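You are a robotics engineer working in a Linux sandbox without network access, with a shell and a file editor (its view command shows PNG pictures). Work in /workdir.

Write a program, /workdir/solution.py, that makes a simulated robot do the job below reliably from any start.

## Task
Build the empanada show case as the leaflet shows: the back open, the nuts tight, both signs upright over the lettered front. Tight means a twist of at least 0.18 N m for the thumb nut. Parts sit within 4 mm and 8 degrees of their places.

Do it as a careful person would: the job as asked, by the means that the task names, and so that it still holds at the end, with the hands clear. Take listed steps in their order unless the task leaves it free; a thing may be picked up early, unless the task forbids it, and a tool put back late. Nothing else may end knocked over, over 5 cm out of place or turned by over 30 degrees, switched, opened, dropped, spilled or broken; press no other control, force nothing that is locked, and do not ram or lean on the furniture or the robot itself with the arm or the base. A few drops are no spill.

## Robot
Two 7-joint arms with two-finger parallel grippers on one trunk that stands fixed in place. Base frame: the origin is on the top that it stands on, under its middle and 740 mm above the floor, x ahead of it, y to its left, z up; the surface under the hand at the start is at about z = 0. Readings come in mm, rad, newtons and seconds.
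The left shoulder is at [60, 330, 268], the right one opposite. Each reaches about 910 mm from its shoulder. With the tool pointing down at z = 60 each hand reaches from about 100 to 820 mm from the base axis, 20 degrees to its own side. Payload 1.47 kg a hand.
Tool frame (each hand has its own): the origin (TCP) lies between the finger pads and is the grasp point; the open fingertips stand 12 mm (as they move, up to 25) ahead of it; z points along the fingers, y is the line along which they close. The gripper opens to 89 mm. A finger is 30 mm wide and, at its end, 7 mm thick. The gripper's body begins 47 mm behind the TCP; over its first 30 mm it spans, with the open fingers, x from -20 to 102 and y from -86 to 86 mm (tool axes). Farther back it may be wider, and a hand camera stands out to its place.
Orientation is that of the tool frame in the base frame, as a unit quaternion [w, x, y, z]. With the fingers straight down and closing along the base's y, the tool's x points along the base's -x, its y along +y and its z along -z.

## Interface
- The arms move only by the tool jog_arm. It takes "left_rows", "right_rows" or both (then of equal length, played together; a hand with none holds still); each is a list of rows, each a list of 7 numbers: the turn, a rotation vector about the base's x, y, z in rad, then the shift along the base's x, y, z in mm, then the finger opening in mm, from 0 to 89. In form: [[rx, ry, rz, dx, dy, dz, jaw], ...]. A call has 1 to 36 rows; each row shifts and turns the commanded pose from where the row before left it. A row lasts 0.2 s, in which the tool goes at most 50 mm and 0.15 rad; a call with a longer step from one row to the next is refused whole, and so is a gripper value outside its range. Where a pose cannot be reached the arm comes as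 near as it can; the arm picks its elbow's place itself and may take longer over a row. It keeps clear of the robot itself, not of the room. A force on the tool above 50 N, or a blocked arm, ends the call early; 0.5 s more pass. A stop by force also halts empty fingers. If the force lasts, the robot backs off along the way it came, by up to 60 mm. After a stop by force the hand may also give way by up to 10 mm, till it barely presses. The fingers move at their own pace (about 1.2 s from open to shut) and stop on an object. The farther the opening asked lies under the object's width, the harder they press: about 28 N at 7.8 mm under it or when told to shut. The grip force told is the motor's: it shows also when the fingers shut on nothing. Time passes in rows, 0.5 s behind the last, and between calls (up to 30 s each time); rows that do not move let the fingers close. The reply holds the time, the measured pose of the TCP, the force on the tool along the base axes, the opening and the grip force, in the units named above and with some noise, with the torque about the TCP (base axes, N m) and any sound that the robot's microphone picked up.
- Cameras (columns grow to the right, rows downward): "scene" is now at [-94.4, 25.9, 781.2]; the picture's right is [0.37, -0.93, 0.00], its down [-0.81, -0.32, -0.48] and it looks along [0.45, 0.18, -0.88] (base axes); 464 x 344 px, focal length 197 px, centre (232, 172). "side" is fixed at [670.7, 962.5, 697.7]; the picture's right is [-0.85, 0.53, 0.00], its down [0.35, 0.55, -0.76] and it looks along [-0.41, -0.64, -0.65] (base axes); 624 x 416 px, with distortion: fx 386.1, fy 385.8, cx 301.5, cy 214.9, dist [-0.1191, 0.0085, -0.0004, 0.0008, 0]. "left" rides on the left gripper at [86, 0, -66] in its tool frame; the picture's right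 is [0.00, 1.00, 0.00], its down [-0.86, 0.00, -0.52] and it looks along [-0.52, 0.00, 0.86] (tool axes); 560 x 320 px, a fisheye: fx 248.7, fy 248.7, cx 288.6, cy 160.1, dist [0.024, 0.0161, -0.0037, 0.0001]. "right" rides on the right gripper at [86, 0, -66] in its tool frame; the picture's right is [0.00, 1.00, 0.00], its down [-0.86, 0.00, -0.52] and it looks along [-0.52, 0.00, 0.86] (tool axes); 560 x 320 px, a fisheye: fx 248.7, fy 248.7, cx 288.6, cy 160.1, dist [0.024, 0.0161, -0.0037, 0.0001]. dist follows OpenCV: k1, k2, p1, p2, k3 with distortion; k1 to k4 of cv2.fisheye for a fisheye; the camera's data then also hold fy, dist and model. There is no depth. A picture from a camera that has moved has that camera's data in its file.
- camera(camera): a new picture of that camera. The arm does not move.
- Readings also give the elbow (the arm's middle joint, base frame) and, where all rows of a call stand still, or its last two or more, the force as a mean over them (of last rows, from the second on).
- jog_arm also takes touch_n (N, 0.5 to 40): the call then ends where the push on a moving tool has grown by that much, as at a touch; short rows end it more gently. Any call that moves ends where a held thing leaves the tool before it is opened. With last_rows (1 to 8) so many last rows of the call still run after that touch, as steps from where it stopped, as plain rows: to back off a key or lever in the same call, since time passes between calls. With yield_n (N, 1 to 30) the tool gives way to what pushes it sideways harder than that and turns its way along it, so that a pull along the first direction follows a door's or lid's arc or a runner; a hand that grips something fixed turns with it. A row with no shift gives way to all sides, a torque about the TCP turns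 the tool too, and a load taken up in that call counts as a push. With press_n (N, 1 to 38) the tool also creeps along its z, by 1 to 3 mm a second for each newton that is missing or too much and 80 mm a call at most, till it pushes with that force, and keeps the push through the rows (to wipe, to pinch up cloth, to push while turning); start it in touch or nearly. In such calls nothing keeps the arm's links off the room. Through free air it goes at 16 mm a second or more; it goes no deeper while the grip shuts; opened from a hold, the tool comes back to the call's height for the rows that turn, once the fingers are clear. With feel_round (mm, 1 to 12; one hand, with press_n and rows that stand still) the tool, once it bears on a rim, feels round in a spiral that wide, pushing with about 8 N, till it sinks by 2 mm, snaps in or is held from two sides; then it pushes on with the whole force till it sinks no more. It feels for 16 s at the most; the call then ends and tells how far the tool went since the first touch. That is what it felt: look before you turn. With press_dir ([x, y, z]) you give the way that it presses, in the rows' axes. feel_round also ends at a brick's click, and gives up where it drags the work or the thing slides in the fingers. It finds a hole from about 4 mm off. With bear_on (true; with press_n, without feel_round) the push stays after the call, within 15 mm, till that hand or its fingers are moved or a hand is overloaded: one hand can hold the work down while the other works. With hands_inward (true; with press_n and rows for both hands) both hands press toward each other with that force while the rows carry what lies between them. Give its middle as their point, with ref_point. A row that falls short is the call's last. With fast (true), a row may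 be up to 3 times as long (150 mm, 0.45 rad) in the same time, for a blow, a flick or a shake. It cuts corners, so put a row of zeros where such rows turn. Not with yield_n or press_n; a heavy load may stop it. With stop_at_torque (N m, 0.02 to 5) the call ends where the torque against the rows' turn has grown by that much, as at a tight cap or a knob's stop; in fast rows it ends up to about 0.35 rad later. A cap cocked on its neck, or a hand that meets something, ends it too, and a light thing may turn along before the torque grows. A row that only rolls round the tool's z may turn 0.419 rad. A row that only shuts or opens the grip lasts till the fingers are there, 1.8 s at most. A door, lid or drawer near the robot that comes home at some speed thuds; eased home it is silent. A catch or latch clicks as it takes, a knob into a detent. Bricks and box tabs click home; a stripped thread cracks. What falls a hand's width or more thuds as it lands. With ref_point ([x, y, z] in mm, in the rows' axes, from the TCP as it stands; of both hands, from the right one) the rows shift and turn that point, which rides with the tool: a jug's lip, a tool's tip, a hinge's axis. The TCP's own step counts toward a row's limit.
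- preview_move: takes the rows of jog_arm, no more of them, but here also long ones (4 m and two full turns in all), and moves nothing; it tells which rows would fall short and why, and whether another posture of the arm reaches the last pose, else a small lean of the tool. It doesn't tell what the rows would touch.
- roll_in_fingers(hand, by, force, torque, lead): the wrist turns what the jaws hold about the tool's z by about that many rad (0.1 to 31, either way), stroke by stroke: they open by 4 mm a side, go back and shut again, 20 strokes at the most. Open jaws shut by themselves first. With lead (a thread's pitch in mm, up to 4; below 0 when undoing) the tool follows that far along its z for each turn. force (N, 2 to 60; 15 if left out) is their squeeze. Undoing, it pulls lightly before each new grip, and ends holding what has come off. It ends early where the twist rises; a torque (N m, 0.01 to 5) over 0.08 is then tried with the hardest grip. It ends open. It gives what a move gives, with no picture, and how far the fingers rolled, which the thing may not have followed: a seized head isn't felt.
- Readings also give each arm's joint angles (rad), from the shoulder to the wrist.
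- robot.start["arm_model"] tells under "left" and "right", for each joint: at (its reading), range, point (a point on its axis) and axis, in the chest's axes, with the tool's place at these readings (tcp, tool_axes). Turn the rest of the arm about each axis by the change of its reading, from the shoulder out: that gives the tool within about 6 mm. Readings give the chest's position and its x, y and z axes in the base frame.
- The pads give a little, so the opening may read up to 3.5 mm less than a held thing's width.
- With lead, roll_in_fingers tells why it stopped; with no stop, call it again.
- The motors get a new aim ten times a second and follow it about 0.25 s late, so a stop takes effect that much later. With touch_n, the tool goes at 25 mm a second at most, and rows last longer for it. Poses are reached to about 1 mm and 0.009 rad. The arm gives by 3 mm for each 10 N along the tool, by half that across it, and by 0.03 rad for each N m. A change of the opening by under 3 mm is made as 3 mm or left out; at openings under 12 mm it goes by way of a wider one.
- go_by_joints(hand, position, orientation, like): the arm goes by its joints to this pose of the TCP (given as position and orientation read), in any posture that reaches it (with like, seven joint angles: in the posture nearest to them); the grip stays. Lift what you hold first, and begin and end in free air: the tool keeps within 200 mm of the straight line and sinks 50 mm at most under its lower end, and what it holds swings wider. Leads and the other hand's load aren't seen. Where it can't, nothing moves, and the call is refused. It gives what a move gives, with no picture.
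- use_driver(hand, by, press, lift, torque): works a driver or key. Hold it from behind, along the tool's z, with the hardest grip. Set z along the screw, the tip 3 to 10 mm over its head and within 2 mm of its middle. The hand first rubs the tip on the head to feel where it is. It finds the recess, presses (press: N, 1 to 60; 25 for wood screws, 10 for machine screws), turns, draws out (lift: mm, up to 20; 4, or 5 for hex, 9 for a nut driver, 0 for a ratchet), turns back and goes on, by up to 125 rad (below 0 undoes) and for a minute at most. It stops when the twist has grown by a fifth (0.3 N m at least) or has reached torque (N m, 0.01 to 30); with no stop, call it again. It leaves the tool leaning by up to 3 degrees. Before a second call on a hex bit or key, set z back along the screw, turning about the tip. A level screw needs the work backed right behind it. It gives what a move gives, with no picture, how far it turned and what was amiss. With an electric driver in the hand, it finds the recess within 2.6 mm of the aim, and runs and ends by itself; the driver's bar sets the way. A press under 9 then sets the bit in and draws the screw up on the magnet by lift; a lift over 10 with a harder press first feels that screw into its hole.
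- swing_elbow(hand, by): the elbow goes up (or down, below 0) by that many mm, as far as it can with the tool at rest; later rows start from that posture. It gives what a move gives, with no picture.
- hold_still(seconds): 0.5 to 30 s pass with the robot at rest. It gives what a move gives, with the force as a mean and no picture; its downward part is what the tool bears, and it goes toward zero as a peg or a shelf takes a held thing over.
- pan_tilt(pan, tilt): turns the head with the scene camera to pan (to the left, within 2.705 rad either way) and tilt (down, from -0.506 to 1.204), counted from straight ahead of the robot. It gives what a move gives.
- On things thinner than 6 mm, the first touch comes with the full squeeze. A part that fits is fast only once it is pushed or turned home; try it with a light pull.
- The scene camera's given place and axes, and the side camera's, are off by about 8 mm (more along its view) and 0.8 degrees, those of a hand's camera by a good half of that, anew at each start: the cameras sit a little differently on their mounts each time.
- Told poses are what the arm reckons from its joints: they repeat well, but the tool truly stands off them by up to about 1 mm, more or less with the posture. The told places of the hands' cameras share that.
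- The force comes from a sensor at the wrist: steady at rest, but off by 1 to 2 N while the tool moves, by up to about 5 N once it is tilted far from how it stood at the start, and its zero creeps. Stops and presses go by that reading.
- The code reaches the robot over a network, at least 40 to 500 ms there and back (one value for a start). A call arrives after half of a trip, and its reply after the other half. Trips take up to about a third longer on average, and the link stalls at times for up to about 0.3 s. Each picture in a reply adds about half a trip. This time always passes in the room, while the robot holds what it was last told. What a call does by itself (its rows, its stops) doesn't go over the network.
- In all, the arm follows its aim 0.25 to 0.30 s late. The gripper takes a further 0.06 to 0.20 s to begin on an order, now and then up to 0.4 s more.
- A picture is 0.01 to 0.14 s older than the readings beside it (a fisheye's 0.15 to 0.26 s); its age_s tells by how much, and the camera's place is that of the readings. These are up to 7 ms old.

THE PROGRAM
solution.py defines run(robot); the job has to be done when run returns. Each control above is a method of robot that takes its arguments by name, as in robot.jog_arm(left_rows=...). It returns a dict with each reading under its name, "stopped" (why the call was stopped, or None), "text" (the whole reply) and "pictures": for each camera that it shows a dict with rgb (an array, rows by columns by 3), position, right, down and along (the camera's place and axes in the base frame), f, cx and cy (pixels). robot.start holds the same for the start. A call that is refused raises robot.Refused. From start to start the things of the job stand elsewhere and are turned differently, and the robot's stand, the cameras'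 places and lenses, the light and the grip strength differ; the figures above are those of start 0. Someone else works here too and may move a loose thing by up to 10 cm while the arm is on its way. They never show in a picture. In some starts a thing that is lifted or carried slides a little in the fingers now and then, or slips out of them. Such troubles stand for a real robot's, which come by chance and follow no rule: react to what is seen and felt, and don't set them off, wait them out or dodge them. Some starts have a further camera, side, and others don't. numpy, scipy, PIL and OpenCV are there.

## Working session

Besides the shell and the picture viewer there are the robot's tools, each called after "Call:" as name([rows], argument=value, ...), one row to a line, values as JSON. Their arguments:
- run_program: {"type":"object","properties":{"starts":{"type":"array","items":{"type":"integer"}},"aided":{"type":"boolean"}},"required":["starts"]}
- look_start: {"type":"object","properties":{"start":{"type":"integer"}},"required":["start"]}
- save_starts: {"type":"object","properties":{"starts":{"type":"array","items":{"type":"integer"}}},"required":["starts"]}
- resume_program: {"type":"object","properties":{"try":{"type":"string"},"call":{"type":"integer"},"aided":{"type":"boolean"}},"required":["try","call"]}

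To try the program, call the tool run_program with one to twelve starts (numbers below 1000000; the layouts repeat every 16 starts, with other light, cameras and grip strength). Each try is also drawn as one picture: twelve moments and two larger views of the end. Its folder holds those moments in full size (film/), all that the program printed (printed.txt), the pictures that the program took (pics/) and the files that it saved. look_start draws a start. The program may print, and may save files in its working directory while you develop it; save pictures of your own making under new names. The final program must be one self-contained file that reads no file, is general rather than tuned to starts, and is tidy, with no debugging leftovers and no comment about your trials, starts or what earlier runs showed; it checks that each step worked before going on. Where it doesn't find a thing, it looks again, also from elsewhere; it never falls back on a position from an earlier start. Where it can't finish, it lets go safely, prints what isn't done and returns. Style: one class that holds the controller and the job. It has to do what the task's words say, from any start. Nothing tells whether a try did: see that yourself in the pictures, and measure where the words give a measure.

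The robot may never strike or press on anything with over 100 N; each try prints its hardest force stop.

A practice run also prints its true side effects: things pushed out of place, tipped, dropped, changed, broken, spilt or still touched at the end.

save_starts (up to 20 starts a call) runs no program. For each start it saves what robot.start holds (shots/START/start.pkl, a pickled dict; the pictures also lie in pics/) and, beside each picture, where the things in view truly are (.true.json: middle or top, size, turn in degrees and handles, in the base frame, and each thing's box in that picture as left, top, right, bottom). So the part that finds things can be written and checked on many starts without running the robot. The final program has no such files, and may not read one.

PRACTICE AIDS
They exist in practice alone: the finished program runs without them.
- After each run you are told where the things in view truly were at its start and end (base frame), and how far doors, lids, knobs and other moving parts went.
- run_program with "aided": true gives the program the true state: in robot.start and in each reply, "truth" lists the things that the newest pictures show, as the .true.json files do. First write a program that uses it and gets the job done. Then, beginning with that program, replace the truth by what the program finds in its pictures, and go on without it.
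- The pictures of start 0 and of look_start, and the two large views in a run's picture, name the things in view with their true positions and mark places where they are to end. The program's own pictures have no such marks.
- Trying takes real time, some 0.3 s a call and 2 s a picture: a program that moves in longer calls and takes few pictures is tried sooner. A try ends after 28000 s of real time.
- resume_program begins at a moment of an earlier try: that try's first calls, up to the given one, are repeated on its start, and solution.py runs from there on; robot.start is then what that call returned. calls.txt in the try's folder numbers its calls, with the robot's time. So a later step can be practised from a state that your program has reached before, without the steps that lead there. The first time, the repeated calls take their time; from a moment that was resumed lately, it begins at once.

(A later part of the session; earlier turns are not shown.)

```bash
cd /workdir; ls; cat mk.sh; wc -l src/*; cat src/a_head.py
```

```text
__pycache__
bak
cal.pkl
cal0.pkl
cal0.py
cal1.py
cam.py
data.py
ds.py
eng.py
ex1.py
ex2.py
geo.py
lg
lg.sh
lib.py
mk.sh
mont.py
o0
o1
off.py
ph.py
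pics
rum_pane.pkl
rum_sign.pkl
runs
shots
show.py
solution.py
spots.pkl
src
start0
stock.pkl
t.py
t2.py
t3.py
v
x1.py
x2.py
x3.py
x4.py
x5.py
x6.py
x7.py
#!/bin/bash
# mk.sh [final | python expression for ONLY] [experiment file]
cd /workdir; cat src/a_head.py src/b_move.py src/b_see.py src/c_*.py > solution.py
if [ "$1" != final ]; then cat src/dev.py >> solution.py; echo "ONLY = ${1:-None}" >> solution.py; [ -n "$2" ] && cat $2 >> solution.py; fi
python3 -m py_compile solution.py && wc -l solution.py
  392 src/a_head.py
  227 src/b_move.py
  252 src/b_see.py
  191 src/c_find.py
  175 src/c_hand.py
  280 src/c_job.py
  150 src/dev.py
 1667 total
"""Builds the empanada show case.

Things are found in the pictures of a hand camera: roughly by colour and shape on
a plan of the table, then exactly by fitting their edges. Lengths are in mm and
angles in degrees. Poses are 4 x 4 matrices in the robot's base frame. A thing's
own frame lies in the middle of its underside, with x along its length; the case
has its lettered front towards its -y.
"""
import itertools
from contextlib import suppress
from types import SimpleNamespace

import cv2
import numpy as np
from numpy.linalg import inv, norm
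from scipy.ndimage import gaussian_filter
from scipy.optimize import least_squares
from scipy.spatial.transform import Rotation

# Half length, half width and height.
SIZE = {
    'base': (120, 80, 27), 'roof': (120, 80, 8), 'tray': (75, 42.5, 20),
    'tea light': (19, 19, 16), 'nut': (13, 13, 13), 'post': (12, 12, 120),
    'long pane': (94.5, 2, 118), 'short pane': (54.5, 2, 118),
    'black sign': (28, 3, 44), 'yellow sign': (28, 3, 44),
    'post rack': (113.5, 20, 8), 'pane rack': (109, 56, 8), 'sign rack': (39, 39.5, 8),
}
COUNT = {'tea light': 2, 'post': 4, 'short pane': 2, 'nut': 4}
ROUND = ('tea light', 'nut')
PANES = ('long pane', 'short pane')
SIGNS = ('black sign', 'yellow sign')
RACKS = {
    'pane rack': [('long pane', 0, 45), ('short pane', 45, 0), ('short pane', -45, -45)],
    'post rack': [('post', x, 0) for x in (-90, -30, 30, 90)],
    'sign rack': [('yellow sign', 0, 24), ('black sign', 0, -24)],
}
RODS = [(102, -62), (102, 62), (-102, 62), (-102, -62)]
RINGS = (-28, 28)
HOLDERS = {'black sign': (-42, -52), 'yellow sign': (42, -52)}
HANDLE = 4  # how far the roof's handle lies behind its middle
DECK, LEDGE, EAVES, ROOF_TOP, HOLDER_TOP, ROD_TOP = 27, 53, 147, 155, 166, 167  # heights of the case
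PITCH = 1.0  # of the rods' thread
TIGHT = 0.27  # N m

# Height of the TCP over the thing's underside, its width there, and the opening to come with.
GRASP = {
    'tea light': (31, 38, 58), 'tray': (16.5, 85, 89), 'post': (105, 24, 42),
    'long pane': (105, 4, 24), 'short pane': (105, 4, 24), 'roof': (37, 20, 46),
    'nut': (28.5, 26, 46), 'black sign': (46, 6, 24), 'yellow sign': (46, 6, 24),
}
SEARCH = (0, 1.2, -1.2, 2.4, -2.4, 0.6, -0.6, 3.6, -3.6)  # sideways offsets at which a slot is tried
CRUISE = 315  # height at which the TCP crosses the table
SURVEY = [(400, 560, 180), (300, 400, 90), (400, 300, 180), (300, 200, -90),
          (220, -20, -90), (300, -170, 180), (380, 0, 180)]  # x, y and yaw of the hand

# Colour contrasts that mark an edge; ANY takes every change of colour.
RED, WARM, YELLOW, DARK, BLACK, ANY = (1, -.5, -.5), (1, 0, -1), (.3, .7, -1), (-.5, -.5, 0), (-1.3, 0, .8), (0, 0, 0)

DOWN = np.diag([-1.0, 1.0, -1.0, 1.0])  # the tool with its fingers straight down
TABLE = ((0, -360), (640, 720))  # the area in which things are sought
BENCH = ((210, -180), (360, 560))  # the area in which things may be set down


class Trouble(Exception):
    """A step did not go as planned."""


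class OutOfReach(Trouble):
    """The arm could not follow."""


class Thing(SimpleNamespace):
    """A part or a rack: its kind, its pose, and its slot (rack, x, y) if it stands in one."""

    def __init__(self, kind, where, slot=None):
        super().__init__(kind=kind, where=where, slot=slot)

    @property
    def astray(self):
        """Whether it is neither in its rack nor, if it has none, upright on the table."""
        if self.kind in ('post', *PANES, *SIGNS):
            return not self.slot
        return norm(self.where[2] - [0, 0, 1, 0]) > 0.01


def pose(x=0, y=0, z=0, roll=0, pitch=0, yaw=0):
    """A shift and a turn, the latter given as a rotation vector."""
    matrix = np.eye(4)
    matrix[:3, :3] = cv2.Rodrigues(np.radians([float(roll), pitch, yaw]))[0]
    matrix[:3, 3] = x, y, z
    return matrix


def at(frame, points):
    return np.asarray(points, float) @ frame[:3, :3].T + frame[:3, 3]


def heading(frame):
    return np.degrees(np.arctan2(frame[1, 0], frame[0, 0]))


def slant(frame):
    """How far a frame's z is from the upright, up or down."""
    return np.degrees(np.arccos(min(1, abs(frame[2, 2]))))


def apart(a, b):
    """Distance of two poses in plan."""
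    return norm(a[:2, 3] - b[:2, 3])


def difference(a, b):
    """The shift and the rotation vector that lead from pose a to pose b."""
    return np.r_[b[:3, 3] - a[:3, 3], Rotation.from_matrix(b[:3, :3] @ a[:3, :3].T).as_rotvec(degrees=True)]


def between(a, b, share):
    change = share * difference(a, b)
    result = pose(0, 0, 0, *change[3:]) @ a
    result[:3, 3] = a[:3, 3] + change[:3]
    return result


def nearest(poses, other):
    return min(poses, key=lambda where: norm(difference(where, other)[3:]))


def halves(kind):
    return np.multiply(SIZE[kind], (1, 1, 0.5))


def middle(kind, where):
    return where @ pose(z=halves(kind)[2])


def flipped(kind, where):
    """The pose of a thing turned upside down in its place."""
    return where @ pose(z=SIZE[kind][2], roll=180)


def turns(kind):
    """The turns about the upright after which a thing has the same outline."""
    return range(0, 360, 15 if kind in ROUND else 90 if kind in ('post', 'sign rack') else 180)


def ramp(value, zero, one):
    return np.clip((value - zero) / (one - zero), 0, 1)


def fingertip(opening):
    """How far the fingertips stand ahead of the TCP."""
    return np.interp(opening, (0, 26, 38, 60, 89), (24.7, 25.2, 24.2, 21.0, 12.2))


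def block(low, high, step):
    """Points that fill a box."""
    axes = [np.linspace(a, b, int(np.ceil((b - a) / step)) + 1) for a, b in zip(low, high)]
    return np.stack(np.meshgrid(*axes), -1).reshape(-1, len(axes))


def hand_points(opening):
    """Points that fill the hand and its camera, in the tool's frame."""
    gap, tip = opening / 2, fingertip(opening)
    finger = np.vstack([block((-15, gap, tip - 14), (15, gap + 8, tip), 6),
                        block((-15, gap, tip - 40), (15, gap + 16, tip - 14), 8),
                        block((-15, gap, -47), (15, gap + 44, tip - 42), 8)])
    boxes = [((-22, -42 - gap, -77), (22, 42 + gap, -47)), ((-42, -58, -250), (42, 58, -77)),
             ((70, -17, -100), (115, 17, -47)), ((-57, -20, -135), (100, 20, -77))]
    return np.vstack([finger, finger * [1, -1, 1], *(block(low, high, 10) for low, high in boxes)])


def bulk(kind):
    """Upright boxes that hold a thing: rows of x, y, half length, half width and height."""
    boxes = [(0, 0, *SIZE[kind])]
    if kind == 'base':
        boxes += [(x, y, 3, 3, ROD_TOP) for x, y in RODS] + [(x, 0, 12, 48, LEDGE + 9) for x in (-70, 70)]
    if kind == 'roof':
        boxes += [(0, HANDLE, 28, 10, 34)] + [(x, y, 32, 7, 19) for x, y in HOLDERS.values()]
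    if kind == 'tray':
        boxes = [(0, 0, 75, 42.5, 2)] + [box for k in (1, -1) for box in ((71 * k, 0, 4, 42.5, 20), (0, 38.5 * k, 75, 4, 20))]
    for part, x, y in RACKS.get(kind, []):
        boxes += [(x, y, 3, 3, 26) if part == 'post' else (x, y, SIZE[part][0] + 7, 9, 26 if part in PANES else 20)]
    return boxes


def corners(kind):
    """The corners of a thing, about its middle."""
    return halves(kind) * list(itertools.product((-1, 1), repeat=3))


def rested(kind, where):
    """A measured pose, made level and put on the table if it is as good as that."""
    centre = middle(kind, where)
    axis = abs(centre[2, :3]).argmax()
    x, y, _ = np.degrees(centre[:3, axis] * np.sign(centre[2, axis]))
    level = pose(*centre[:3, 3], roll=y, pitch=-x) @ pose(*-centre[:3, 3]) @ centre
    if abs(at(level, corners(kind)) - at(centre, corners(kind)))[:, 2].max() > 4:
        return where
    if level[2, 3] < halves(kind)[axis] + 4:
        level[2, 3] = halves(kind)[axis]
    return level @ pose(z=-halves(kind)[2])


def pinches(kind, where, leans):
    """Tool poses that take a post or a sign by its flanks near its top, leaning by some angles from its upright.

    One corner of the fingertips reaches nearly across the thing. A post has two tops.
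    """
    if kind == 'post':
        height, depth, tip, ends, sides = 98, 9, 25, (where, flipped(kind, where)), turns(kind)
    else:
        height, depth, tip, ends, sides = 37, 2.5, 21.5, (where,), (90, 270)
    return [end @ pose(z=height, yaw=turn) @ pose(-side * depth, pitch=side * lean) @ pose(15 * side, 0, tip) @ DOWN
            if lean <= 90 else end @ pose(z=height - 30, yaw=turn) @ pose(-side * depth, pitch=side * lean) @ pose(-15 * side, 0, tip) @ DOWN
            for end in ends for turn in sides for side in (1, -1) for lean in leans]


def edge_bites(kind, where):
    """Places at which a pane can be taken and then stood upright.

    Each is the pane's pose with that edge as its top, a frame on the edge with z towards the hand and y on the
    upper side, the turn of the hand that keeps its camera off the pane, and how far the hand is from square.
    """
    half, _, height = SIZE[kind]
    places = [(x, height, 0, 0) for x in np.linspace(17 - half, half - 17, 7)]
    for k in (1, -1):
        places += [(k * x, height, k * lean, lean) for x in (0, half / 2, half - 12) for lean in (22, 45)]
        places += [(k * half, height - down, k * 55, 35) for down in (15, 40)]
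    bites = []
    for end in (where, flipped(kind, where)):
        end = end @ pose(yaw=180 * (end[2, 1] < 0))
        bites += [(end, end @ pose(x, 0, z, pitch=lean), side, askew)
                  for x, z, lean, askew in places for side in (0, 180) if lean * (side - 90) <= 0]
    return bites


def moved(frame, edges):
    return np.c_[at(frame, edges[:, :3]), edges[:, 3:6] @ frame[:3, :3].T, edges[:, 6:]]


# An edge is a row of point, direction and contrast, with the thing on its left.

def line(a, b, count, contrast=ANY):
    a, b = np.array(a, float), np.array(b, float)
    share = (np.arange(count)[:, None] + 0.5) / count
    return np.hstack([a + share * (b - a), np.tile([*(b - a) / norm(b - a), *contrast], (count, 1))])


def circle(x, y, z, radius, count, contrast=ANY):
    angle = np.linspace(0, 2 * np.pi, count, endpoint=False)
    c, s, o = np.cos(angle), np.sin(angle), np.zeros(count)
    return np.c_[x + radius * c, y + radius * s, z + o, -s, c, o, np.tile(contrast, (count, 1))]


def rounded(edges, radius, eye):
    """The outline, seen from the eye, of edges that are rounded by a radius."""
    outward = np.cross(edges[:, 3:6], eye - edges[:, :3])
    return np.c_[edges[:, :3] + radius * outward / norm(outward, axis=1)[:, None], edges[:, 3:]]


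def tube(axis, radius, eye):
    return rounded(np.vstack([axis, axis * [1, 1, 1, -1, -1, -1, 1, 1, 1]]), radius, eye)


def rim(half_x, half_y, top, inset, step, contrast=ANY, foot=None, eye=None, x=0, y=0):
    """The sides of a rectangle; with a foot, those that face the eye are taken down there."""
    sides = []
    for normal, out, half in (((1, 0), half_x, half_y), ((0, 1), half_y, half_x),
                              ((-1, 0), half_x, half_y), ((0, -1), half_y, half_x)):
        centre = np.array([x + out * normal[0], y + out * normal[1], top], float)
        if foot is not None and (eye - centre)[:2] @ normal > 0:
            centre[2] = foot
        along = np.array([-normal[1], normal[0], 0]) * max(half - inset, 0.5)
        sides.append(line(centre - along, centre + along, max(2, int(2 * norm(along) / step)), contrast))
    return np.vstack(sides)


def flanks(half_x, half_y, low, high, count, eye, contrast=ANY):
    """The two upright edges that bound a box as seen from the eye."""
    feet = np.array(list(itertools.product((-half_x, half_x), (-half_y, half_y))))
    sight = (feet - eye[:2]) @ [1, 1j]
    bearing = np.angle(sight / -(eye[0] + 1j * eye[1]))
    left, right = feet[bearing.argmax()], feet[bearing.argmin()]
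    return np.vstack([line((*left, high), (*left, low), count, contrast),
                      line((*right, low), (*right, high), count, contrast)])


def trim(kind):
    """The red lines on a pane: left, right, top and bottom."""
    x = SIZE[kind][0] - 13.6
    return np.vstack([line((side, 0, 20), (side, 0, 98), 16, RED) for side in (-x, x)]
                     + [line((6 - x, 0, z), (x - 6, 0, z), 24, RED) for z in (109.5, 8.5)])


def silhouette(kind, eye, contrast):
    """The edges that bound a box-shaped thing as seen from the eye."""
    edges = []
    for shift in range(3):
        frame = pose(z=SIZE[kind][2] / 2)
        frame[:3, :3] = np.roll(np.eye(3), shift, 1)
        a, b, c = np.roll(halves(kind), shift)
        edges.append(moved(frame, flanks(a, b, -0.9 * c, 0.9 * c, int(c / 3) + 1, at(inv(frame), eye), contrast)))
    return np.vstack(edges)


def outline(kind, eye, fallen):
    """The edges of a thing that show from an eye, both in the thing's frame."""
    if kind == 'ring':
        return tube(circle(0, 0, 3, 21.9, 20, YELLOW), 2.2, eye)
    if kind == 'rod':
        return tube(line((0, 0, 60), (0, 0, 150), 14), 2.8, eye)
    if kind == 'rod tip':
        return np.vstack([tube(line((0, 0, 155), (0, 0, 165), 5), 2.8, eye), circle(0, 0, ROD_TOP, 2.5, 8)])
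    half_x, half_y, height = SIZE[kind]
    if kind == 'base':
        bound = rim(half_x - 2.8, half_y - 2.8, height - 2.8, 28, 4, RED, 3.8, eye)
        facing = bound[bound[:, 2] < 10, :]
        brow = np.c_[facing[:, :2] + 1.8 * facing[:, [4, 3]] * [1, -1], np.full(len(facing), height - 0.7), facing[:, 3:]]
        return np.vstack([rounded(bound, 2.8, eye), brow])
    if kind == 'roof':
        return np.vstack([rounded(rim(half_x - 0.5, half_y - 0.5, height - 0.5, 4, 5, WARM, 0.5, eye), 0.5, eye)]
                         + [rim(28.7, 3.6, HOLDER_TOP - EAVES, 1.5, 3, DARK, x=x, y=y) for x, y in HOLDERS.values()])
    if kind in RACKS:
        return rim(half_x, half_y, height, 4, 4, WARM, 0, eye)
    if kind == 'tray':
        sides, bends = rim(73.8, 41, height - 0.2, 8, 5, DARK), circle(0, 0, height - 0.2, 6.5, 48, DARK)
        bends[:, :2] += np.sign(bends[:, :2]) * [67.3, 34.5]
        wall_shows = np.cross(sides[:, 3:6], eye - sides[:, :3])[:, 2] > 0.05 * eye[2]
        return np.vstack([sides[wall_shows], bends[np.arange(48) % 12 > 0]])
    if kind in ROUND:
        foot = circle(0, 0, 0, half_x, 40)
        facing = ((eye - foot[:, :3]) * foot[:, :3])[:, :2].sum(1) > 0
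        hole = [circle(0, 0, height, 3, 16)] if kind == 'nut' else []
        return np.vstack([circle(0, 0, height, half_x - 0.3, 40), foot[facing][::2], *hole])
    if kind == 'post' and fallen:
        slot = np.vstack([line((12, y, 5), (12, y, height - 5), 8) for y in (-3.2, 3.2)])
        return np.vstack([moved(pose(yaw=turn), slot) for turn in turns(kind) if at(pose(yaw=-turn), eye)[0] > 0.4 * norm(eye[:2])]
                         + [silhouette(kind, eye, ANY)])
    if kind == 'post':
        quarter = np.vstack([line((11.7, -11, height), (11.7, -4, height), 4),
                             line((11.7, 4, height), (11.7, 11, height), 4),
                             line((11, -3.2, height), (8, -3.2, height), 2),
                             line((8, 3.2, height), (11, 3.2, height), 2),
                             line((6.8, -2.5, height), (6.8, 2.5, height), 2),
                             line((3.7, 2.8, height), (3.7, -2.8, height), 3)])
        return np.vstack([moved(pose(yaw=turn), quarter) for turn in turns(kind)]
                         + [flanks(11.8, 11.8, 4, height - 4, 16, eye)])
    if kind in PANES:
        return tube(trim(kind)[:None if fallen else -24], 2.2, eye)
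    contrast = YELLOW if kind == 'yellow sign' else BLACK
    if fallen:
        return silhouette(kind, eye, contrast)
    top = rim(half_x - 0.3, half_y - 0.3, height, 1, 2.5, contrast)
    far = np.cross(top[:, 3:6], eye - top[:, :3])[:, 2] > 0
    return np.vstack([top[far], flanks(half_x - 0.2, half_y - 0.2, 14, height - 2, 12, eye, contrast)])


def stencil(kind):
    """How a thing looks from above: rows of (tint, height, weight, points in plan)."""
    half_x, half_y, height = SIZE[kind]
    margin = 8 if kind in ROUND else 14
    points = block((-half_x - margin, -half_y - margin), (half_x + margin, half_y + margin), margin / 10)
    if kind in ROUND:
        beyond = norm(points, axis=1) - half_x
    else:
        beyond = (abs(points) - [half_x, half_y]).max(1)
    inside, around = points[beyond < -1], points[(beyond > 3) & (beyond < margin)]
    if kind == 'tea light':
        return [('ring', height, 0.8, points[abs(beyond) < 1]), ('cream', height, 0.4, inside),
                ('cream', height, -0.4, around), ('warm', height, -1, inside), ('dark', height, -0.5, inside)]
    if kind == 'nut':
        return [('ring', height, 0.5, points[abs(beyond) < 1]), ('yellow', height, 0.6, inside),
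                ('warm', height, -0.8, around)]
    tint = {'base': 'red', 'tray': 'dark'}.get(kind, 'wood')
    rows = [(tint, height, 1, inside), (tint, height, -1, around)]
    if kind == 'roof':
        front = block((-74, -59), (74, -45), 1)
        rows += [('yellow', 19, 0.3, front), ('yellow', 19, -0.3, -front)]
    return rows


def cloud(kind):
    """How a thing looks in space: its tint, and points about its middle that have that tint and that have not."""
    if kind in PANES:
        inside = trim(kind)[::2, :3] - [0, 0, halves(kind)[2]]
        return 'trim', inside, np.vstack([inside[::2] * 0.75, inside[1::2] * 1.25])
    half = halves(kind)
    spread = (half + 14) * (half > half.min() if kind != 'post' else 1)  # a flat thing counts as its middle plane
    points = np.random.default_rng(0).uniform(-spread, spread, (3000, 3))
    beyond = norm(points, axis=1) - half[0] if kind in ROUND else np.where(spread, abs(points) - half, -99).max(1)
    tint = {'post': 'ribbed', 'black sign': 'black', 'tea light': 'wax', 'tray': 'dark', 'roof': 'wood'}.get(kind, 'yellow')
    return tint, points[(-12 < beyond) & (beyond < -2)][:50], points[(3 < beyond) & (beyond < 12)][:70]
```

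```bash
cd /workdir; cat src/b_move.py src/b_see.py
```

```text
class Builder:
    """Does the job with the left hand; the right one stays out of the way."""

    def __init__(self, robot):
        self.robot = robot
        self.reading = dict(robot.start)
        self.mount = np.eye(4)  # the camera's true place, seen from the told one
        self.white = None  # the camera's colour cast
        self.case = None  # pose of the base
        self.loose, self.built = [], []  # things on the table, and on the case in its frame
        self.held = self.hold = None  # the thing in the hand, and its pose in the tool's frame
        self.width, self.opening = 0, 89  # the width of what the fingers last took, and the opening that frees it
        self.cruise = CRUISE
        self.tried = []  # poses of the tool that the present step has used
        self.use('left')

    # ---------------------------------------------------------------- moving

    def use(self, hand):
        self.hand, self.model = hand, self.robot.start['arm_model'][hand]
        self.shoulder = np.add(self.robot.start['chest position'], self.model['point'][0])
        self.aim, self.jaw = self.tool(), min(self.read('width'), 89)

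    def call(self, control, **arguments):
        reply = getattr(self.robot, control)(**arguments)
        self.reading.update(reply)
        return reply

    def read(self, name):
        return self.reading[f'{self.hand}_{name}']

    def tool(self):
        """The measured pose of the tool."""
        tool = pose(*self.read('position'))
        tool[:3, :3] = Rotation.from_quat(np.roll(self.read('orientation'), -1)).as_matrix()
        return tool

    def rows(self, path, jaws):
        changes = [difference(a, b) for a, b in zip([self.aim, *path], path)]
        return [np.r_[np.radians(c[3:]), c[:3], jaw].tolist() for c, jaw in zip(changes, jaws)]

    def follow(self, path, jaws=None, **options):
        """Leads the tool through a path of one pose a row; tells whether nothing stopped it."""
        jaws = jaws or [self.jaw] * len(path)
        for first in range(0, len(path), 36):
            start, part = self.aim, path[first:first + 36]
            reply = self.call('jog_arm', **{f'{self.hand}_rows': self.rows(part, jaws[first:])}, **options)
            self.aim, self.jaw = part[-1], jaws[first + len(part) - 1]
            short = 'out of reach' in reply['text']
            if "on the row's line" in reply['text']:
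                passed = [between(a, b, k / 20) for a, b in zip([start, *part], part) for k in range(21)]
                self.aim = min(passed, key=lambda where: norm(difference(where, self.tool())))
            elif reply['stopped'] or short or 'press_n' in options:
                self.aim = self.tool()
            if self.held and not self.gripping():
                kind, self.held = self.held.kind, None
                self.loose.append(Thing(kind, pose(z=1) @ self.aim @ self.hold))
                raise Trouble(f'the {kind} left the fingers')
            if short:
                raise OutOfReach('the arm could not reach')
            if reply['stopped']:
                return False
        return True

    def straight(self, target, step):
        change = difference(self.aim, target)
        count = int(max(norm(change[:3]) / step, norm(change[3:]) / min(step, 8))) + 1
        return [between(self.aim, target, (k + 1) / count) for k in range(count)]

    def move(self, target, step=40):
        """Moves straight through free air."""
        for _ in range(2):
            if not self.follow(self.straight(target, step)):
                raise Trouble('the hand met something')
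            miss = difference(target, self.tool())
            if norm(miss[:3]) < 2 and norm(miss[3:]) < 1:
                return
            self.aim = self.tool()  # a press has left the commanded pose elsewhere

    def touch(self, target, force=3, step=3):
        """Moves slowly and straight; tells whether the tool touched something on its way."""
        return not self.follow(self.straight(target, step), touch_n=force)

    def feel(self, radius):
        """Feels round for the way in, pressing down."""
        self.follow([self.aim] * 3, press_n=8, feel_round=radius)

    def grip(self, opening):
        self.follow([self.aim], [float(np.clip(opening, 0, 89))])

    def gripping(self):
        return -2.5 < self.read('width') - self.width < 2

    def backed(self, tool):
        """The tool drawn back along its fingers and up to cruising height."""
        tool = tool @ pose(z=np.clip((self.cruise - tool[2, 3]) / tool[2, 2], -160, 0))
        return pose(z=max(0, self.cruise - tool[2, 3])) @ tool

    def polar(self, tool):
        """A pose as bearing and distance from the shoulder, height, and twist of the wrist."""
        x, y = tool[:2, 3] - self.shoulder[:2]
        bearing, yaw = np.degrees([np.arctan2(y, x), np.arctan2(-tool[0, 1], tool[1, 1])])
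        return np.array([bearing, np.hypot(x, y), tool[2, 3], (yaw - bearing) % 360 - 180])

    def upright(self, bearing, distance, height, twist):
        return (pose(*self.shoulder[:2], yaw=bearing) @ pose(distance, 0, height, yaw=twist + 180)) @ DOWN

    def posture(self, target):
        """Joint angles for a pose, with the elbow over the line from shoulder to hand if the wrist allows it."""
        points, axes = np.array(self.model['point']), np.array(self.model['axis'])
        home = pose(*self.model['tcp'])
        home[:3, :3] = np.transpose(self.model['tool_axes'])

        def miss(angles):
            arm = pose(*self.robot.start['chest position'])
            for turn, point, axis in zip(np.degrees(angles - self.model['at']), points, axes):
                arm = arm @ pose(*point, *turn * axis) @ pose(*-point)
            return np.r_[((arm @ home - target) / [1, 1, 1, 300]).ravel(), angles[2] / 30, max(0, abs(angles[6]) - 2.9)]

        bearing, _, _, twist = np.radians(self.polar(target))
        return least_squares(miss, [bearing * axes[0, 2], 0, 0, 1.8, 0, 1.4, twist * axes[6, 2]]).x

    def rise(self):
        """Draws the hand back to cruising height, if need be towards the middle of the table."""
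        for share in (0, 0.2, 0.5):
            if self.aim[2, 3] < self.cruise - 3:
                target = self.backed(self.aim)
                target[:2, 3] += share * (np.mean(TABLE, 0) - target[:2, 3])
                with suppress(OutOfReach):
                    self.move(target)

    def sweep(self, target, shares):
        """Poses on a way round the shoulder to a target, at shares of that way."""
        start, end = self.polar(self.aim), self.polar(target)
        leans = inv(self.upright(*start)) @ self.aim, inv(self.upright(*end)) @ target
        return [self.upright(*start + share * (end - start)) @ between(*leans, share) for share in shares]

    def travel(self, target):
        """Rises, then crosses the table to a high pose: by the joints, or with a load in an even sweep."""
        self.rise()
        if not self.held:
            turn = np.roll(Rotation.from_matrix(target[:3, :3]).as_quat(), 1)
            with suppress(self.robot.Refused):
                stopped = self.call('go_by_joints', hand=self.hand, position=target[:3, 3].tolist(),
                                    orientation=turn.tolist(), like=self.posture(target).tolist())['stopped']
                self.aim = self.tool() if stopped else target
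                if not stopped:
                    return
        coarse = self.sweep(target, np.linspace(0, 1, 11))
        pace = max(max(norm(change[:3]) / 46, norm(change[3:]) / 8) for change in map(difference, coarse, coarse[1:]))
        speeds = np.r_[0.3, 0.7, np.ones(max(0, int(10 * pace))), 0.7, 0.3]
        if not self.follow(self.sweep(target, np.cumsum(speeds) / speeds.sum())):
            raise Trouble('the hand met something')

    # ---------------------------------------------------------------- choosing poses

    def gaps(self, points, ignore=None):
        """How far each of some points keeps from the things."""
        things = [(thing.kind, thing.where) for thing in self.loose if thing is not ignore]
        things += [(thing.kind, self.case @ thing.where) for thing in self.built] + [('base', self.case)]
        gaps = np.full(len(points), 99.0)
        for kind, where in things:
            if norm(np.clip(where[:3, 3], points.min(0), points.max(0)) - where[:3, 3]) < 250:
                local = at(inv(where), points)
                for x, y, half_x, half_y, top in bulk(kind):
                    gaps = np.minimum(gaps, (abs(local - [x, y, top / 2]) - [half_x, half_y, top / 2]).max(1))
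        return gaps

    def room(self, points, ignore=None):
        return self.gaps(points, ignore).min()

    def berth(self, points):
        """About how far each of some points keeps from the robot's shoulders and its mast."""
        x, y, z = self.shoulder
        columns = ((x, y, 50, 0, z + 60), (x + 12, y, 61, 0, 30), (x, -y, 64, 0, z),
                   (x, -y, 125, z - 90, z + 130), (0, 0, 25, 0, 800), (20, 0, 55, 0, 115))
        return np.min([np.max([norm(points[:, :2] - [x, y], axis=1) - radius, low - points[:, 2], points[:, 2] - high], 0)
                       for x, y, radius, low, high in columns], 0)

    def strain(self, tool):
        """How ill a pose suits the arm, in the same coin as millimetres of missing room."""
        flange = at(tool, [0, 0, -247]) - self.shoulder
        outward = np.r_[flange[:2], 0] - tool[:3, 2] * (flange[:2] @ tool[:2, 2])
        reach = norm(flange - 76 * outward / norm(outward))
        twist = abs(self.polar(tool)[3])
        return max(0, 165 - reach) + max(0, reach - 630) * 2 + max(0, twist - 140) + 40 * (twist > 165)

    def ranked(self, tools, opening, ignore=None):
        """The poses that leave the hand room, best first.

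        Good ones are easy for the arm, upright, not tried yet, and keep away from the leaflet behind the things.
        """
        hand, rated = hand_points(opening), []
        for tool in sorted((tool for tool in tools if tool[2, 2] < -0.47), key=self.strain)[:160]:
            back, high = tool @ pose(z=-50), self.backed(tool)
            way = [tool] if slant(tool) < 3 else [tool, back, between(back, high, 0.35)]
            points = np.vstack([at(where, hand) for where in way])
            x, y, z = points.T
            room = self.room(points, ignore) if z.min() > 0 else -9
            if room > -1:
                room = min(room, self.berth(points).min())
                rated.append((max(0, 20 - room) + 4 * max(0, 4 - room) + max(map(self.strain, [*way, high]))
                              + 30 * sum(norm(difference(tool, other)) < 14 for other in self.tried)
                              + 12 * (slant(tool) > 8) + slant(tool) / 5 + ((x - 0.3 * z - 400)[y < 330].max(initial=0) / 35) ** 2
                              + abs(self.polar(tool)[3] - self.polar(self.aim)[3]) / 120, tool))
        return [tool for _, tool in sorted(rated, key=lambda pair: pair[0])]

    def reachable(self, stops, path=()):
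        """Tells whether the tool can follow a path and then go straight to each of some poses."""
        starts = [[self.aim, *path][-1], *stops]
        path = [*path, *(between(a, b, k / 8) for a, b in zip(starts, stops) for k in range(1, 9))]
        rows = self.rows(path, itertools.repeat(self.jaw))
        return 'every row is in reach' in self.call('preview_move', **{f'{self.hand}_rows': rows})['text']

    def go_over(self, tools, opening, ignore=None, lift=0):
        """Brings the hand high over the best of some poses that it can reach and leave, and returns that pose."""
        for rank, tool in enumerate(self.ranked(tools, opening, ignore)[:60]):
            high = pose(z=self.cruise - tool[2, 3]) @ tool if self.held else self.backed(tool)
            stops = [tool, pose(z=lift) @ tool, self.backed(pose(z=lift) @ tool)]
            with suppress(OutOfReach):
                if rank < 2 or self.reachable(stops, self.sweep(high, np.linspace(0.1, 1, 10))):
                    self.travel(high)
                    if self.reachable(stops):
                        return tool
        raise OutOfReach('the arm could not reach')

    # ---------------------------------------------------------------- pictures

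    def develop(self, picture, tool, opening):
        """Turns a picture into a view: white balanced, with the fingers masked out."""
        axes = Rotation.from_matrix(np.array([picture[k] for k in ('right', 'down', 'along')], float).T)
        view = SimpleNamespace(told=pose(*picture['position']), tool=tool, lens=picture, tints=None)
        view.told[:3, :3] = axes.as_matrix()
        rgb = picture['rgb'].astype(np.float32)
        rows, columns = np.indices(rgb.shape[:2])
        view.free = (np.hypot(columns - picture['cx'], rows - picture['cy']) < 1.08 * picture['f']).astype(np.uint8)
        view.free[:3] = view.free[-3:] = view.free[:, :3] = view.free[:, -3:] = 0
        tip, gap = fingertip(opening) + 1, opening / 2 - 1
        for side in (1, -1):
            for depths, thickness in (((tip - 16, tip), 10), ((tip - 45, tip - 10), 18), ((-60, tip - 38), 46)):
                self.hide(view, at(tool, block((-17, gap, depths[0]), (17, gap + thickness, depths[1]), 9) * [1, side, 1]))
        if self.white is None:
            pixels = rgb[view.free > 0][::7]
            level = pixels.max(1)
            self.white = np.median(pixels[(level > np.median(level)) & (pixels.min(1) > 0.65 * level)], 0)
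        view.rgb = rgb * (160 / self.white).astype(np.float32)
        return view

    def hide(self, view, points):
        hull = cv2.convexHull(np.round(self.project(view, points)).astype(np.int32))
        cv2.fillConvexPoly(view.free, hull, 0)

    def project(self, view, points):
        camera = view.told @ self.mount
        local = (points - camera[:3, 3]) @ camera[:3, :3]
        radius = np.hypot(local[..., 0], local[..., 1]) + 1e-9
        angle, lens = np.arctan2(radius, local[..., 2]), view.lens
        scale = angle * np.polyval([*lens['dist'][::-1], 1], angle ** 2) / radius
        return local[..., :2] * scale[..., None] * [lens['f'], lens['fy']] + [lens['cx'], lens['cy']]

    @staticmethod
    def sample(image, pixels):
        return cv2.remap(image, pixels.astype(np.float32), None, cv2.INTER_LINEAR)

    @staticmethod
    def tints(view):
        """How much each pixel looks like each of the things' colours, from 0 to 1."""
        if view.tints is None:
            r, g, b = np.log(cv2.GaussianBlur(view.rgb, (0, 0), 0.7) + 10).transpose(2, 0, 1)
            warm, hue, light = ramp(r - b, 0.14, 0.34), r - 2 * g + b, np.exp(g) / 170
            red, yellow = ramp(hue, 0.4, 0.6), ramp(r - b, 0.08, 0.25) * ramp(hue, -0.08, -0.25)
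            lines = cv2.Canny(np.uint8(np.clip(70 * g - 150, 0, 255)), 12, 20, L2gradient=True) * view.free / np.float32(255)
            streak = cv2.morphologyEx(r - g, cv2.MORPH_TOPHAT, np.ones((7, 7)))
            view.tints = {'warm': warm, 'red': red, 'yellow': yellow, 'wood': warm * (1 - red) * (1 - yellow), 'ring': g,
                          'dark': (1 - warm) * ramp(light, 0.75, 0.5), 'black': (1 - warm) * ramp(light, 0.55, 0.35),
                          'cream': ramp(g - b, 0, 0.05), 'wax': (1 - warm) * ramp(g - b, 0, 0.05) * ramp(light, 0.6, 0.9),
                          'trim': ramp(streak, 0.04, 0.16) * ramp(hue, 0.05, 0.2),
                          'ribbed': ramp(cv2.GaussianBlur(lines, (0, 0), 3), 0.15, 0.25) * ramp(r - b, 0.5, 0.3)}
        return view.tints

    # ---------------------------------------------------------------- finding things roughly

    def chart(self, views, names, plan, height, weight=0.05):
        """Tints on a level plane, averaged over the views that show each spot."""
        points = np.dstack([plan, np.full(plan.shape[:2], height)])
        totals = dict.fromkeys(names, 0)
        for view in views:
            pixels, sight = self.project(view, points), view.told[:3, 3] - points
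            seen = self.sample(view.free, pixels) * sight[..., 2] ** 2 / (sight ** 2).sum(2)
            weight += seen
            for name in names:
                value = self.sample(self.tints(view)[name], pixels)
                if name == 'ring':  # the edges' strength and doubled direction
                    slope = cv2.Sobel(value, -1, 1, 0) + 1j * cv2.Sobel(value, -1, 0, 1)
                    value = slope ** 2 / (abs(slope) ** 2 + 0.02)
                totals[name] += seen * value
        return {name: total / weight for name, total in totals.items()}

    def spot(self, kind, views, taken, count=1, area=TABLE, floor=0):
        """The best places for a kind of thing in an area, as (score, pose), outside the taken things."""
        cell = 1.5 if kind in ROUND else 4
        plan = np.dstack(np.meshgrid(*(np.arange(low, high, cell) for low, high in zip(*area))))
        rows, layers = stencil(kind), []
        charts = {height: self.chart(views, {row[0] for row in rows if row[1] == height}, plan, floor + height)
                  for height in {row[1] for row in rows}}
        for tint, height, weight, points in rows:
            chart, points = charts[height][tint], points @ [1, 1j] / cell
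            if tint == 'ring':
                doubled = weight * points ** 2 / abs(points) ** 2
                layers += [(chart.real, doubled.real, points), (chart.imag, doubled.imag, points)]
            else:
                layers.append((chart, np.full(len(points), weight), points))
        half = int(max(abs(points).max() for _, _, points in layers)) + 2
        size = 2 * half + 1
        best, best_yaw = np.full(plan.shape[:2], -1.0), np.zeros(plan.shape[:2])
        for yaw in [0] if kind in ROUND else range(0, 360 if kind == 'roof' else 180, 4):
            score = 0
            for chart, weights, points in layers:
                turned = np.round(points * np.exp(1j * np.radians(yaw)) + half * (1 + 1j))
                kernel = np.bincount((turned.imag * size + turned.real).astype(int), weights, size ** 2) / len(points)
                score += cv2.filter2D(np.float32(chart), -1, kernel.reshape(size, size), borderType=cv2.BORDER_CONSTANT)
            best_yaw[score > best], best = yaw, np.maximum(best, score)
        found = []
        while len(found) < count:
            for other, where in taken:
                local = (plan - where[:2, 3]) @ where[:2, :2]
                best[(abs(local) < np.add(SIZE[other][:2], 0.6 * SIZE[kind][1])).all(2)] = -1
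            index = np.unravel_index(best.argmax(), best.shape)
            found.append((best[index], pose(*plan[index], floor, yaw=best_yaw[index])))
            taken = [(kind, found[-1][1])]
        return found

    def rummage(self, kind, views, area, count, spacing):
        """The best poses for a thing that may lie in any way in an area, as (score, pose)."""
        tint, inside, around = cloud(kind)
        cell, floor, chance = 3, -15, np.random.default_rng(0)
        plan = np.dstack(np.meshgrid(*(np.arange(low, high, cell) for low, high in zip(*area)), indexing='ij'))
        space = np.dstack([self.chart(views, [tint], plan, height, 1.0)[tint] for height in range(floor, 280, cell)])
        origin = np.r_[area[0], floor]
        space = np.pad(gaussian_filter(space ** 2, 0.8), (0, 1))
        cells = np.argwhere(space > 0.03)
        if not len(cells):
            return []
        known = np.minimum(self.gaps(origin + cell * cells), self.berth(origin + cell * cells)) < 0
        spaces = np.array([space, space])  # for the points inside and around
        spaces[0][tuple(cells[known].T)] = -0.1
        points, layer = np.vstack([inside, around]) / cell, np.repeat([0, 1], [len(inside), len(around)])
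        weights = np.array([1 / len(inside), -1 / len(around)])[layer]

        def rate(middles, turnings):
            axes = turnings.as_matrix()
            index = np.clip(np.round(middles[:, :, None] + axes @ points.T), -1, np.array(space.shape)[:, None] - 1)
            foot = floor + cell * middles[:, 2] - abs(axes[:, 2]) @ halves(kind)
            return spaces[(layer, *index.astype(int).transpose(1, 0, 2))] @ weights + np.minimum(foot + 2, 0) / 100

        odds = space[tuple(cells.T)] ** 2 * ~known + 1e-9
        turnings = Rotation.random(60000, random_state=0)
        middles = chance.choice(cells, 60000, p=odds / odds.sum()) - turnings.apply(chance.choice(inside, 60000) / cell)
        scores = rate(middles, turnings)
        for keep in np.geomspace(3000, 300, 300).astype(int):
            best = np.argsort(-scores)[:keep]
            middles, turnings, scores = middles[best], turnings[best], scores[best]
            step = np.exp(chance.uniform(-1.5, 1.5, (keep, 1)))
            shifted = middles + step * chance.normal(0, 0.6, (keep, 3))
            turned = turnings * Rotation.from_rotvec(step * chance.normal(0, 0.05, (keep, 3)))
            rated = rate(shifted, turned)
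            gain = rated > scores
            middles[gain], turnings[gain], scores[gain] = shifted[gain], turned[gain], rated[gain]
        found = []
        for k in np.argsort(-scores):
            where = pose(*origin + cell * middles[k], *turnings[k].as_rotvec(degrees=True))
            if len(found) < count and all(norm(where[:3, 3] - other[:3, 3]) > spacing for _, other in found):
                found.append((scores[k], where))
        return [(score, where @ pose(z=-halves(kind)[2])) for score, where in found]

    # ---------------------------------------------------------------- fitting edges

    def probe(self, view, parts, where, reach):
        """The edges of a thing in a view, with the contrast found along each one's normal.

        The thing is given by its kind, or as a list of (kind, pose) of its parts.
        """
        eye = (view.told @ self.mount)[:3, 3]
        edges = np.vstack([moved(place, outline(kind, at(inv(where @ place), eye), slant(where) > 20))
                           for kind, place in ([(parts, pose())] if isinstance(parts, str) else parts)])
        points = at(where, edges[:, :3])
        pixels = self.project(view, points)
        along = self.project(view, at(where, edges[:, :3] + 0.3 * edges[:, 3:6])) - pixels
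        along /= norm(along, axis=1)[:, None] + 1e-9
        normal = along[:, ::-1] * [1, -1]
        steps = np.arange(-2 * reach - 2, 2 * reach + 3) / 2
        path = pixels[:, None] + steps[:, None] * normal[:, None]
        colour = sum(self.sample(view.rgb, path + k * along[:, None]) for k in (-1, 0, 1)) / 3
        slope = (colour[:, 4:] + colour[:, 3:-1] - colour[:, 1:-3] - colour[:, :-4]) / 3
        contrast = np.where(edges[:, 6:].any(1)[:, None], np.einsum('ijk,ik->ij', slope, edges[:, 6:]),
                            norm(slope, axis=2) / 1.7) * self.sample(view.free, path[:, 2:-2])
        seen = self.sample(view.free, pixels[None])[0] > 0
        return SimpleNamespace(view=view, points=points[seen], pixels=pixels[seen], normal=normal[seen],
                               contrast=contrast[seen], steps=steps[2:-2])

    @staticmethod
    def peaks(probe):
        """For each edge, the offset in pixels to the clearest contrast near it, and whether there is one."""
        value, steps = probe.contrast, probe.steps
        crest = (value[:, 1:-1] >= value[:, :-2]) & (value[:, 1:-1] >= value[:, 2:])
        index = (value[:, 1:-1] * crest * np.exp(-0.6 * (steps[1:-1] / steps[-1]) ** 2)).argmax(1) + 1
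        before, top, after = (value[np.arange(len(value)), index + k] for k in (-1, 0, 1))
        offset = steps[index] + 0.25 * np.clip((before - after) / np.minimum(before - 2 * top + after, -1e-6), -1, 1)
        return offset, (top >= np.maximum(before, after)) & (top > 3)

    def slopes(self, probe, moves):
        """How far each edge shifts along its normal, in pixels, under each of some small moves."""
        return np.array([((self.project(probe.view, at(move, probe.points)) - probe.pixels) * probe.normal).sum(1)
                         for move in moves]).T

    @staticmethod
    def solve(slopes, offsets, stiffness, drift):
        """A least-squares step that gives little weight to stray edges; stiffness holds back the drift."""
        step = np.zeros(slopes.shape[1])
        for spread in (1.5, 0.8, 0.5, 0.5):
            weighted = slopes.T / (1 + ((offsets - slopes @ step) / spread) ** 2)
            step = np.linalg.solve(weighted @ slopes + np.diag(stiffness), weighted @ offsets - stiffness * drift)
        return step

    def fit(self, parts, guess, views, doubt, frame=None):
        """Refines a pose that may be off by doubt (x, y, z, roll, pitch, yaw in the frame's axes).

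        Returns the pose and the share of the visible edges that the pictures bear out.
        """
        frame = guess if frame is None else frame
        free = np.flatnonzero(doubt)
        axes, doubt, change = np.eye(6)[free], np.array(doubt, float)[free], np.zeros(len(free))
        moves = [frame @ pose(*axis / 10) @ inv(frame) for axis in axes]
        for search in (1, 0.25, 0, 0, 0):
            where = frame @ pose(*change @ axes) @ inv(frame) @ guess
            probes = [self.probe(view, parts, where, 40 if search else 2) for view in views]
            if sum(len(probe.points) for probe in probes) < 12:
                return guess, 0.0
            slopes = 10 * np.vstack([self.slopes(probe, moves) for probe in probes])
            if search:
                pixels = search * doubt * np.percentile(abs(slopes), 90, axis=0)
                counts = np.clip(np.ceil(pixels / 0.8), 1, 11 if len(free) < 4 else 3).astype(int)
                trials = block(-counts, counts, 1) * search * doubt / counts
                trials = trials[np.random.default_rng(0).permutation(len(trials))[:15000]]
                value = np.vstack([probe.contrast for probe in probes]).clip(0)
                value = cv2.GaussianBlur(value / (value + 10), (21, 1), max(0.5, (pixels / counts).max()))
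                cells = np.clip(2 * trials @ slopes.T + 80.5, 0, 160).astype(int)
                score = value[np.arange(len(value)), cells].mean(1)
                change += trials[(score - 0.01 * norm((change + trials) / doubt, axis=1)).argmax()]
            else:
                offsets, found = map(np.concatenate, zip(*map(self.peaks, probes)))
                change += self.solve(slopes[found], offsets[found], 1 / doubt ** 2, change)
        return frame @ pose(*change @ axes) @ inv(frame) @ guess, np.mean(found & (abs(offsets) < 1))

    def align_camera(self, views, base):
        """Finds how the hand's camera sits on its mount from views all round the base; returns the base's pose."""
        small = [pose(*axis / 10) for axis in np.eye(6)]
        drift = np.zeros(9 + 3 * len(views))
        stiffness = np.r_[np.full(9, 0.01), np.full(3 * len(views), 10.0)]
        wobble = drift[9:].reshape(-1, 3)  # the arm stands a little differently in each view
        for reach in (9, 7, 5, 3, 2, 2, 2):
            rows, offsets = [], []
            for k, view in enumerate(views):
                probe = self.probe(view, self.landmarks(), pose(*wobble[k]) @ base, reach)
                offset, found = self.peaks(probe)
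                camera = view.told @ self.mount
                row = np.zeros((len(offset), len(drift)))
                row[:, :6] = self.slopes(probe, [camera @ inv(move) @ inv(camera) for move in small])
                row[:, 6:9] = self.slopes(probe, [base @ small[i] @ inv(base) for i in (0, 1, 5)])
                row[:, 9 + 3 * k:12 + 3 * k] = self.slopes(probe, small[:3])
                rows.append(10 * row[found])
                offsets.append(offset[found])
            step = self.solve(np.vstack(rows), np.concatenate(offsets), stiffness, drift)
            drift += step
            self.mount = self.mount @ pose(*step[:6])
            base = base @ pose(step[6], step[7], yaw=step[8])
        return base
```

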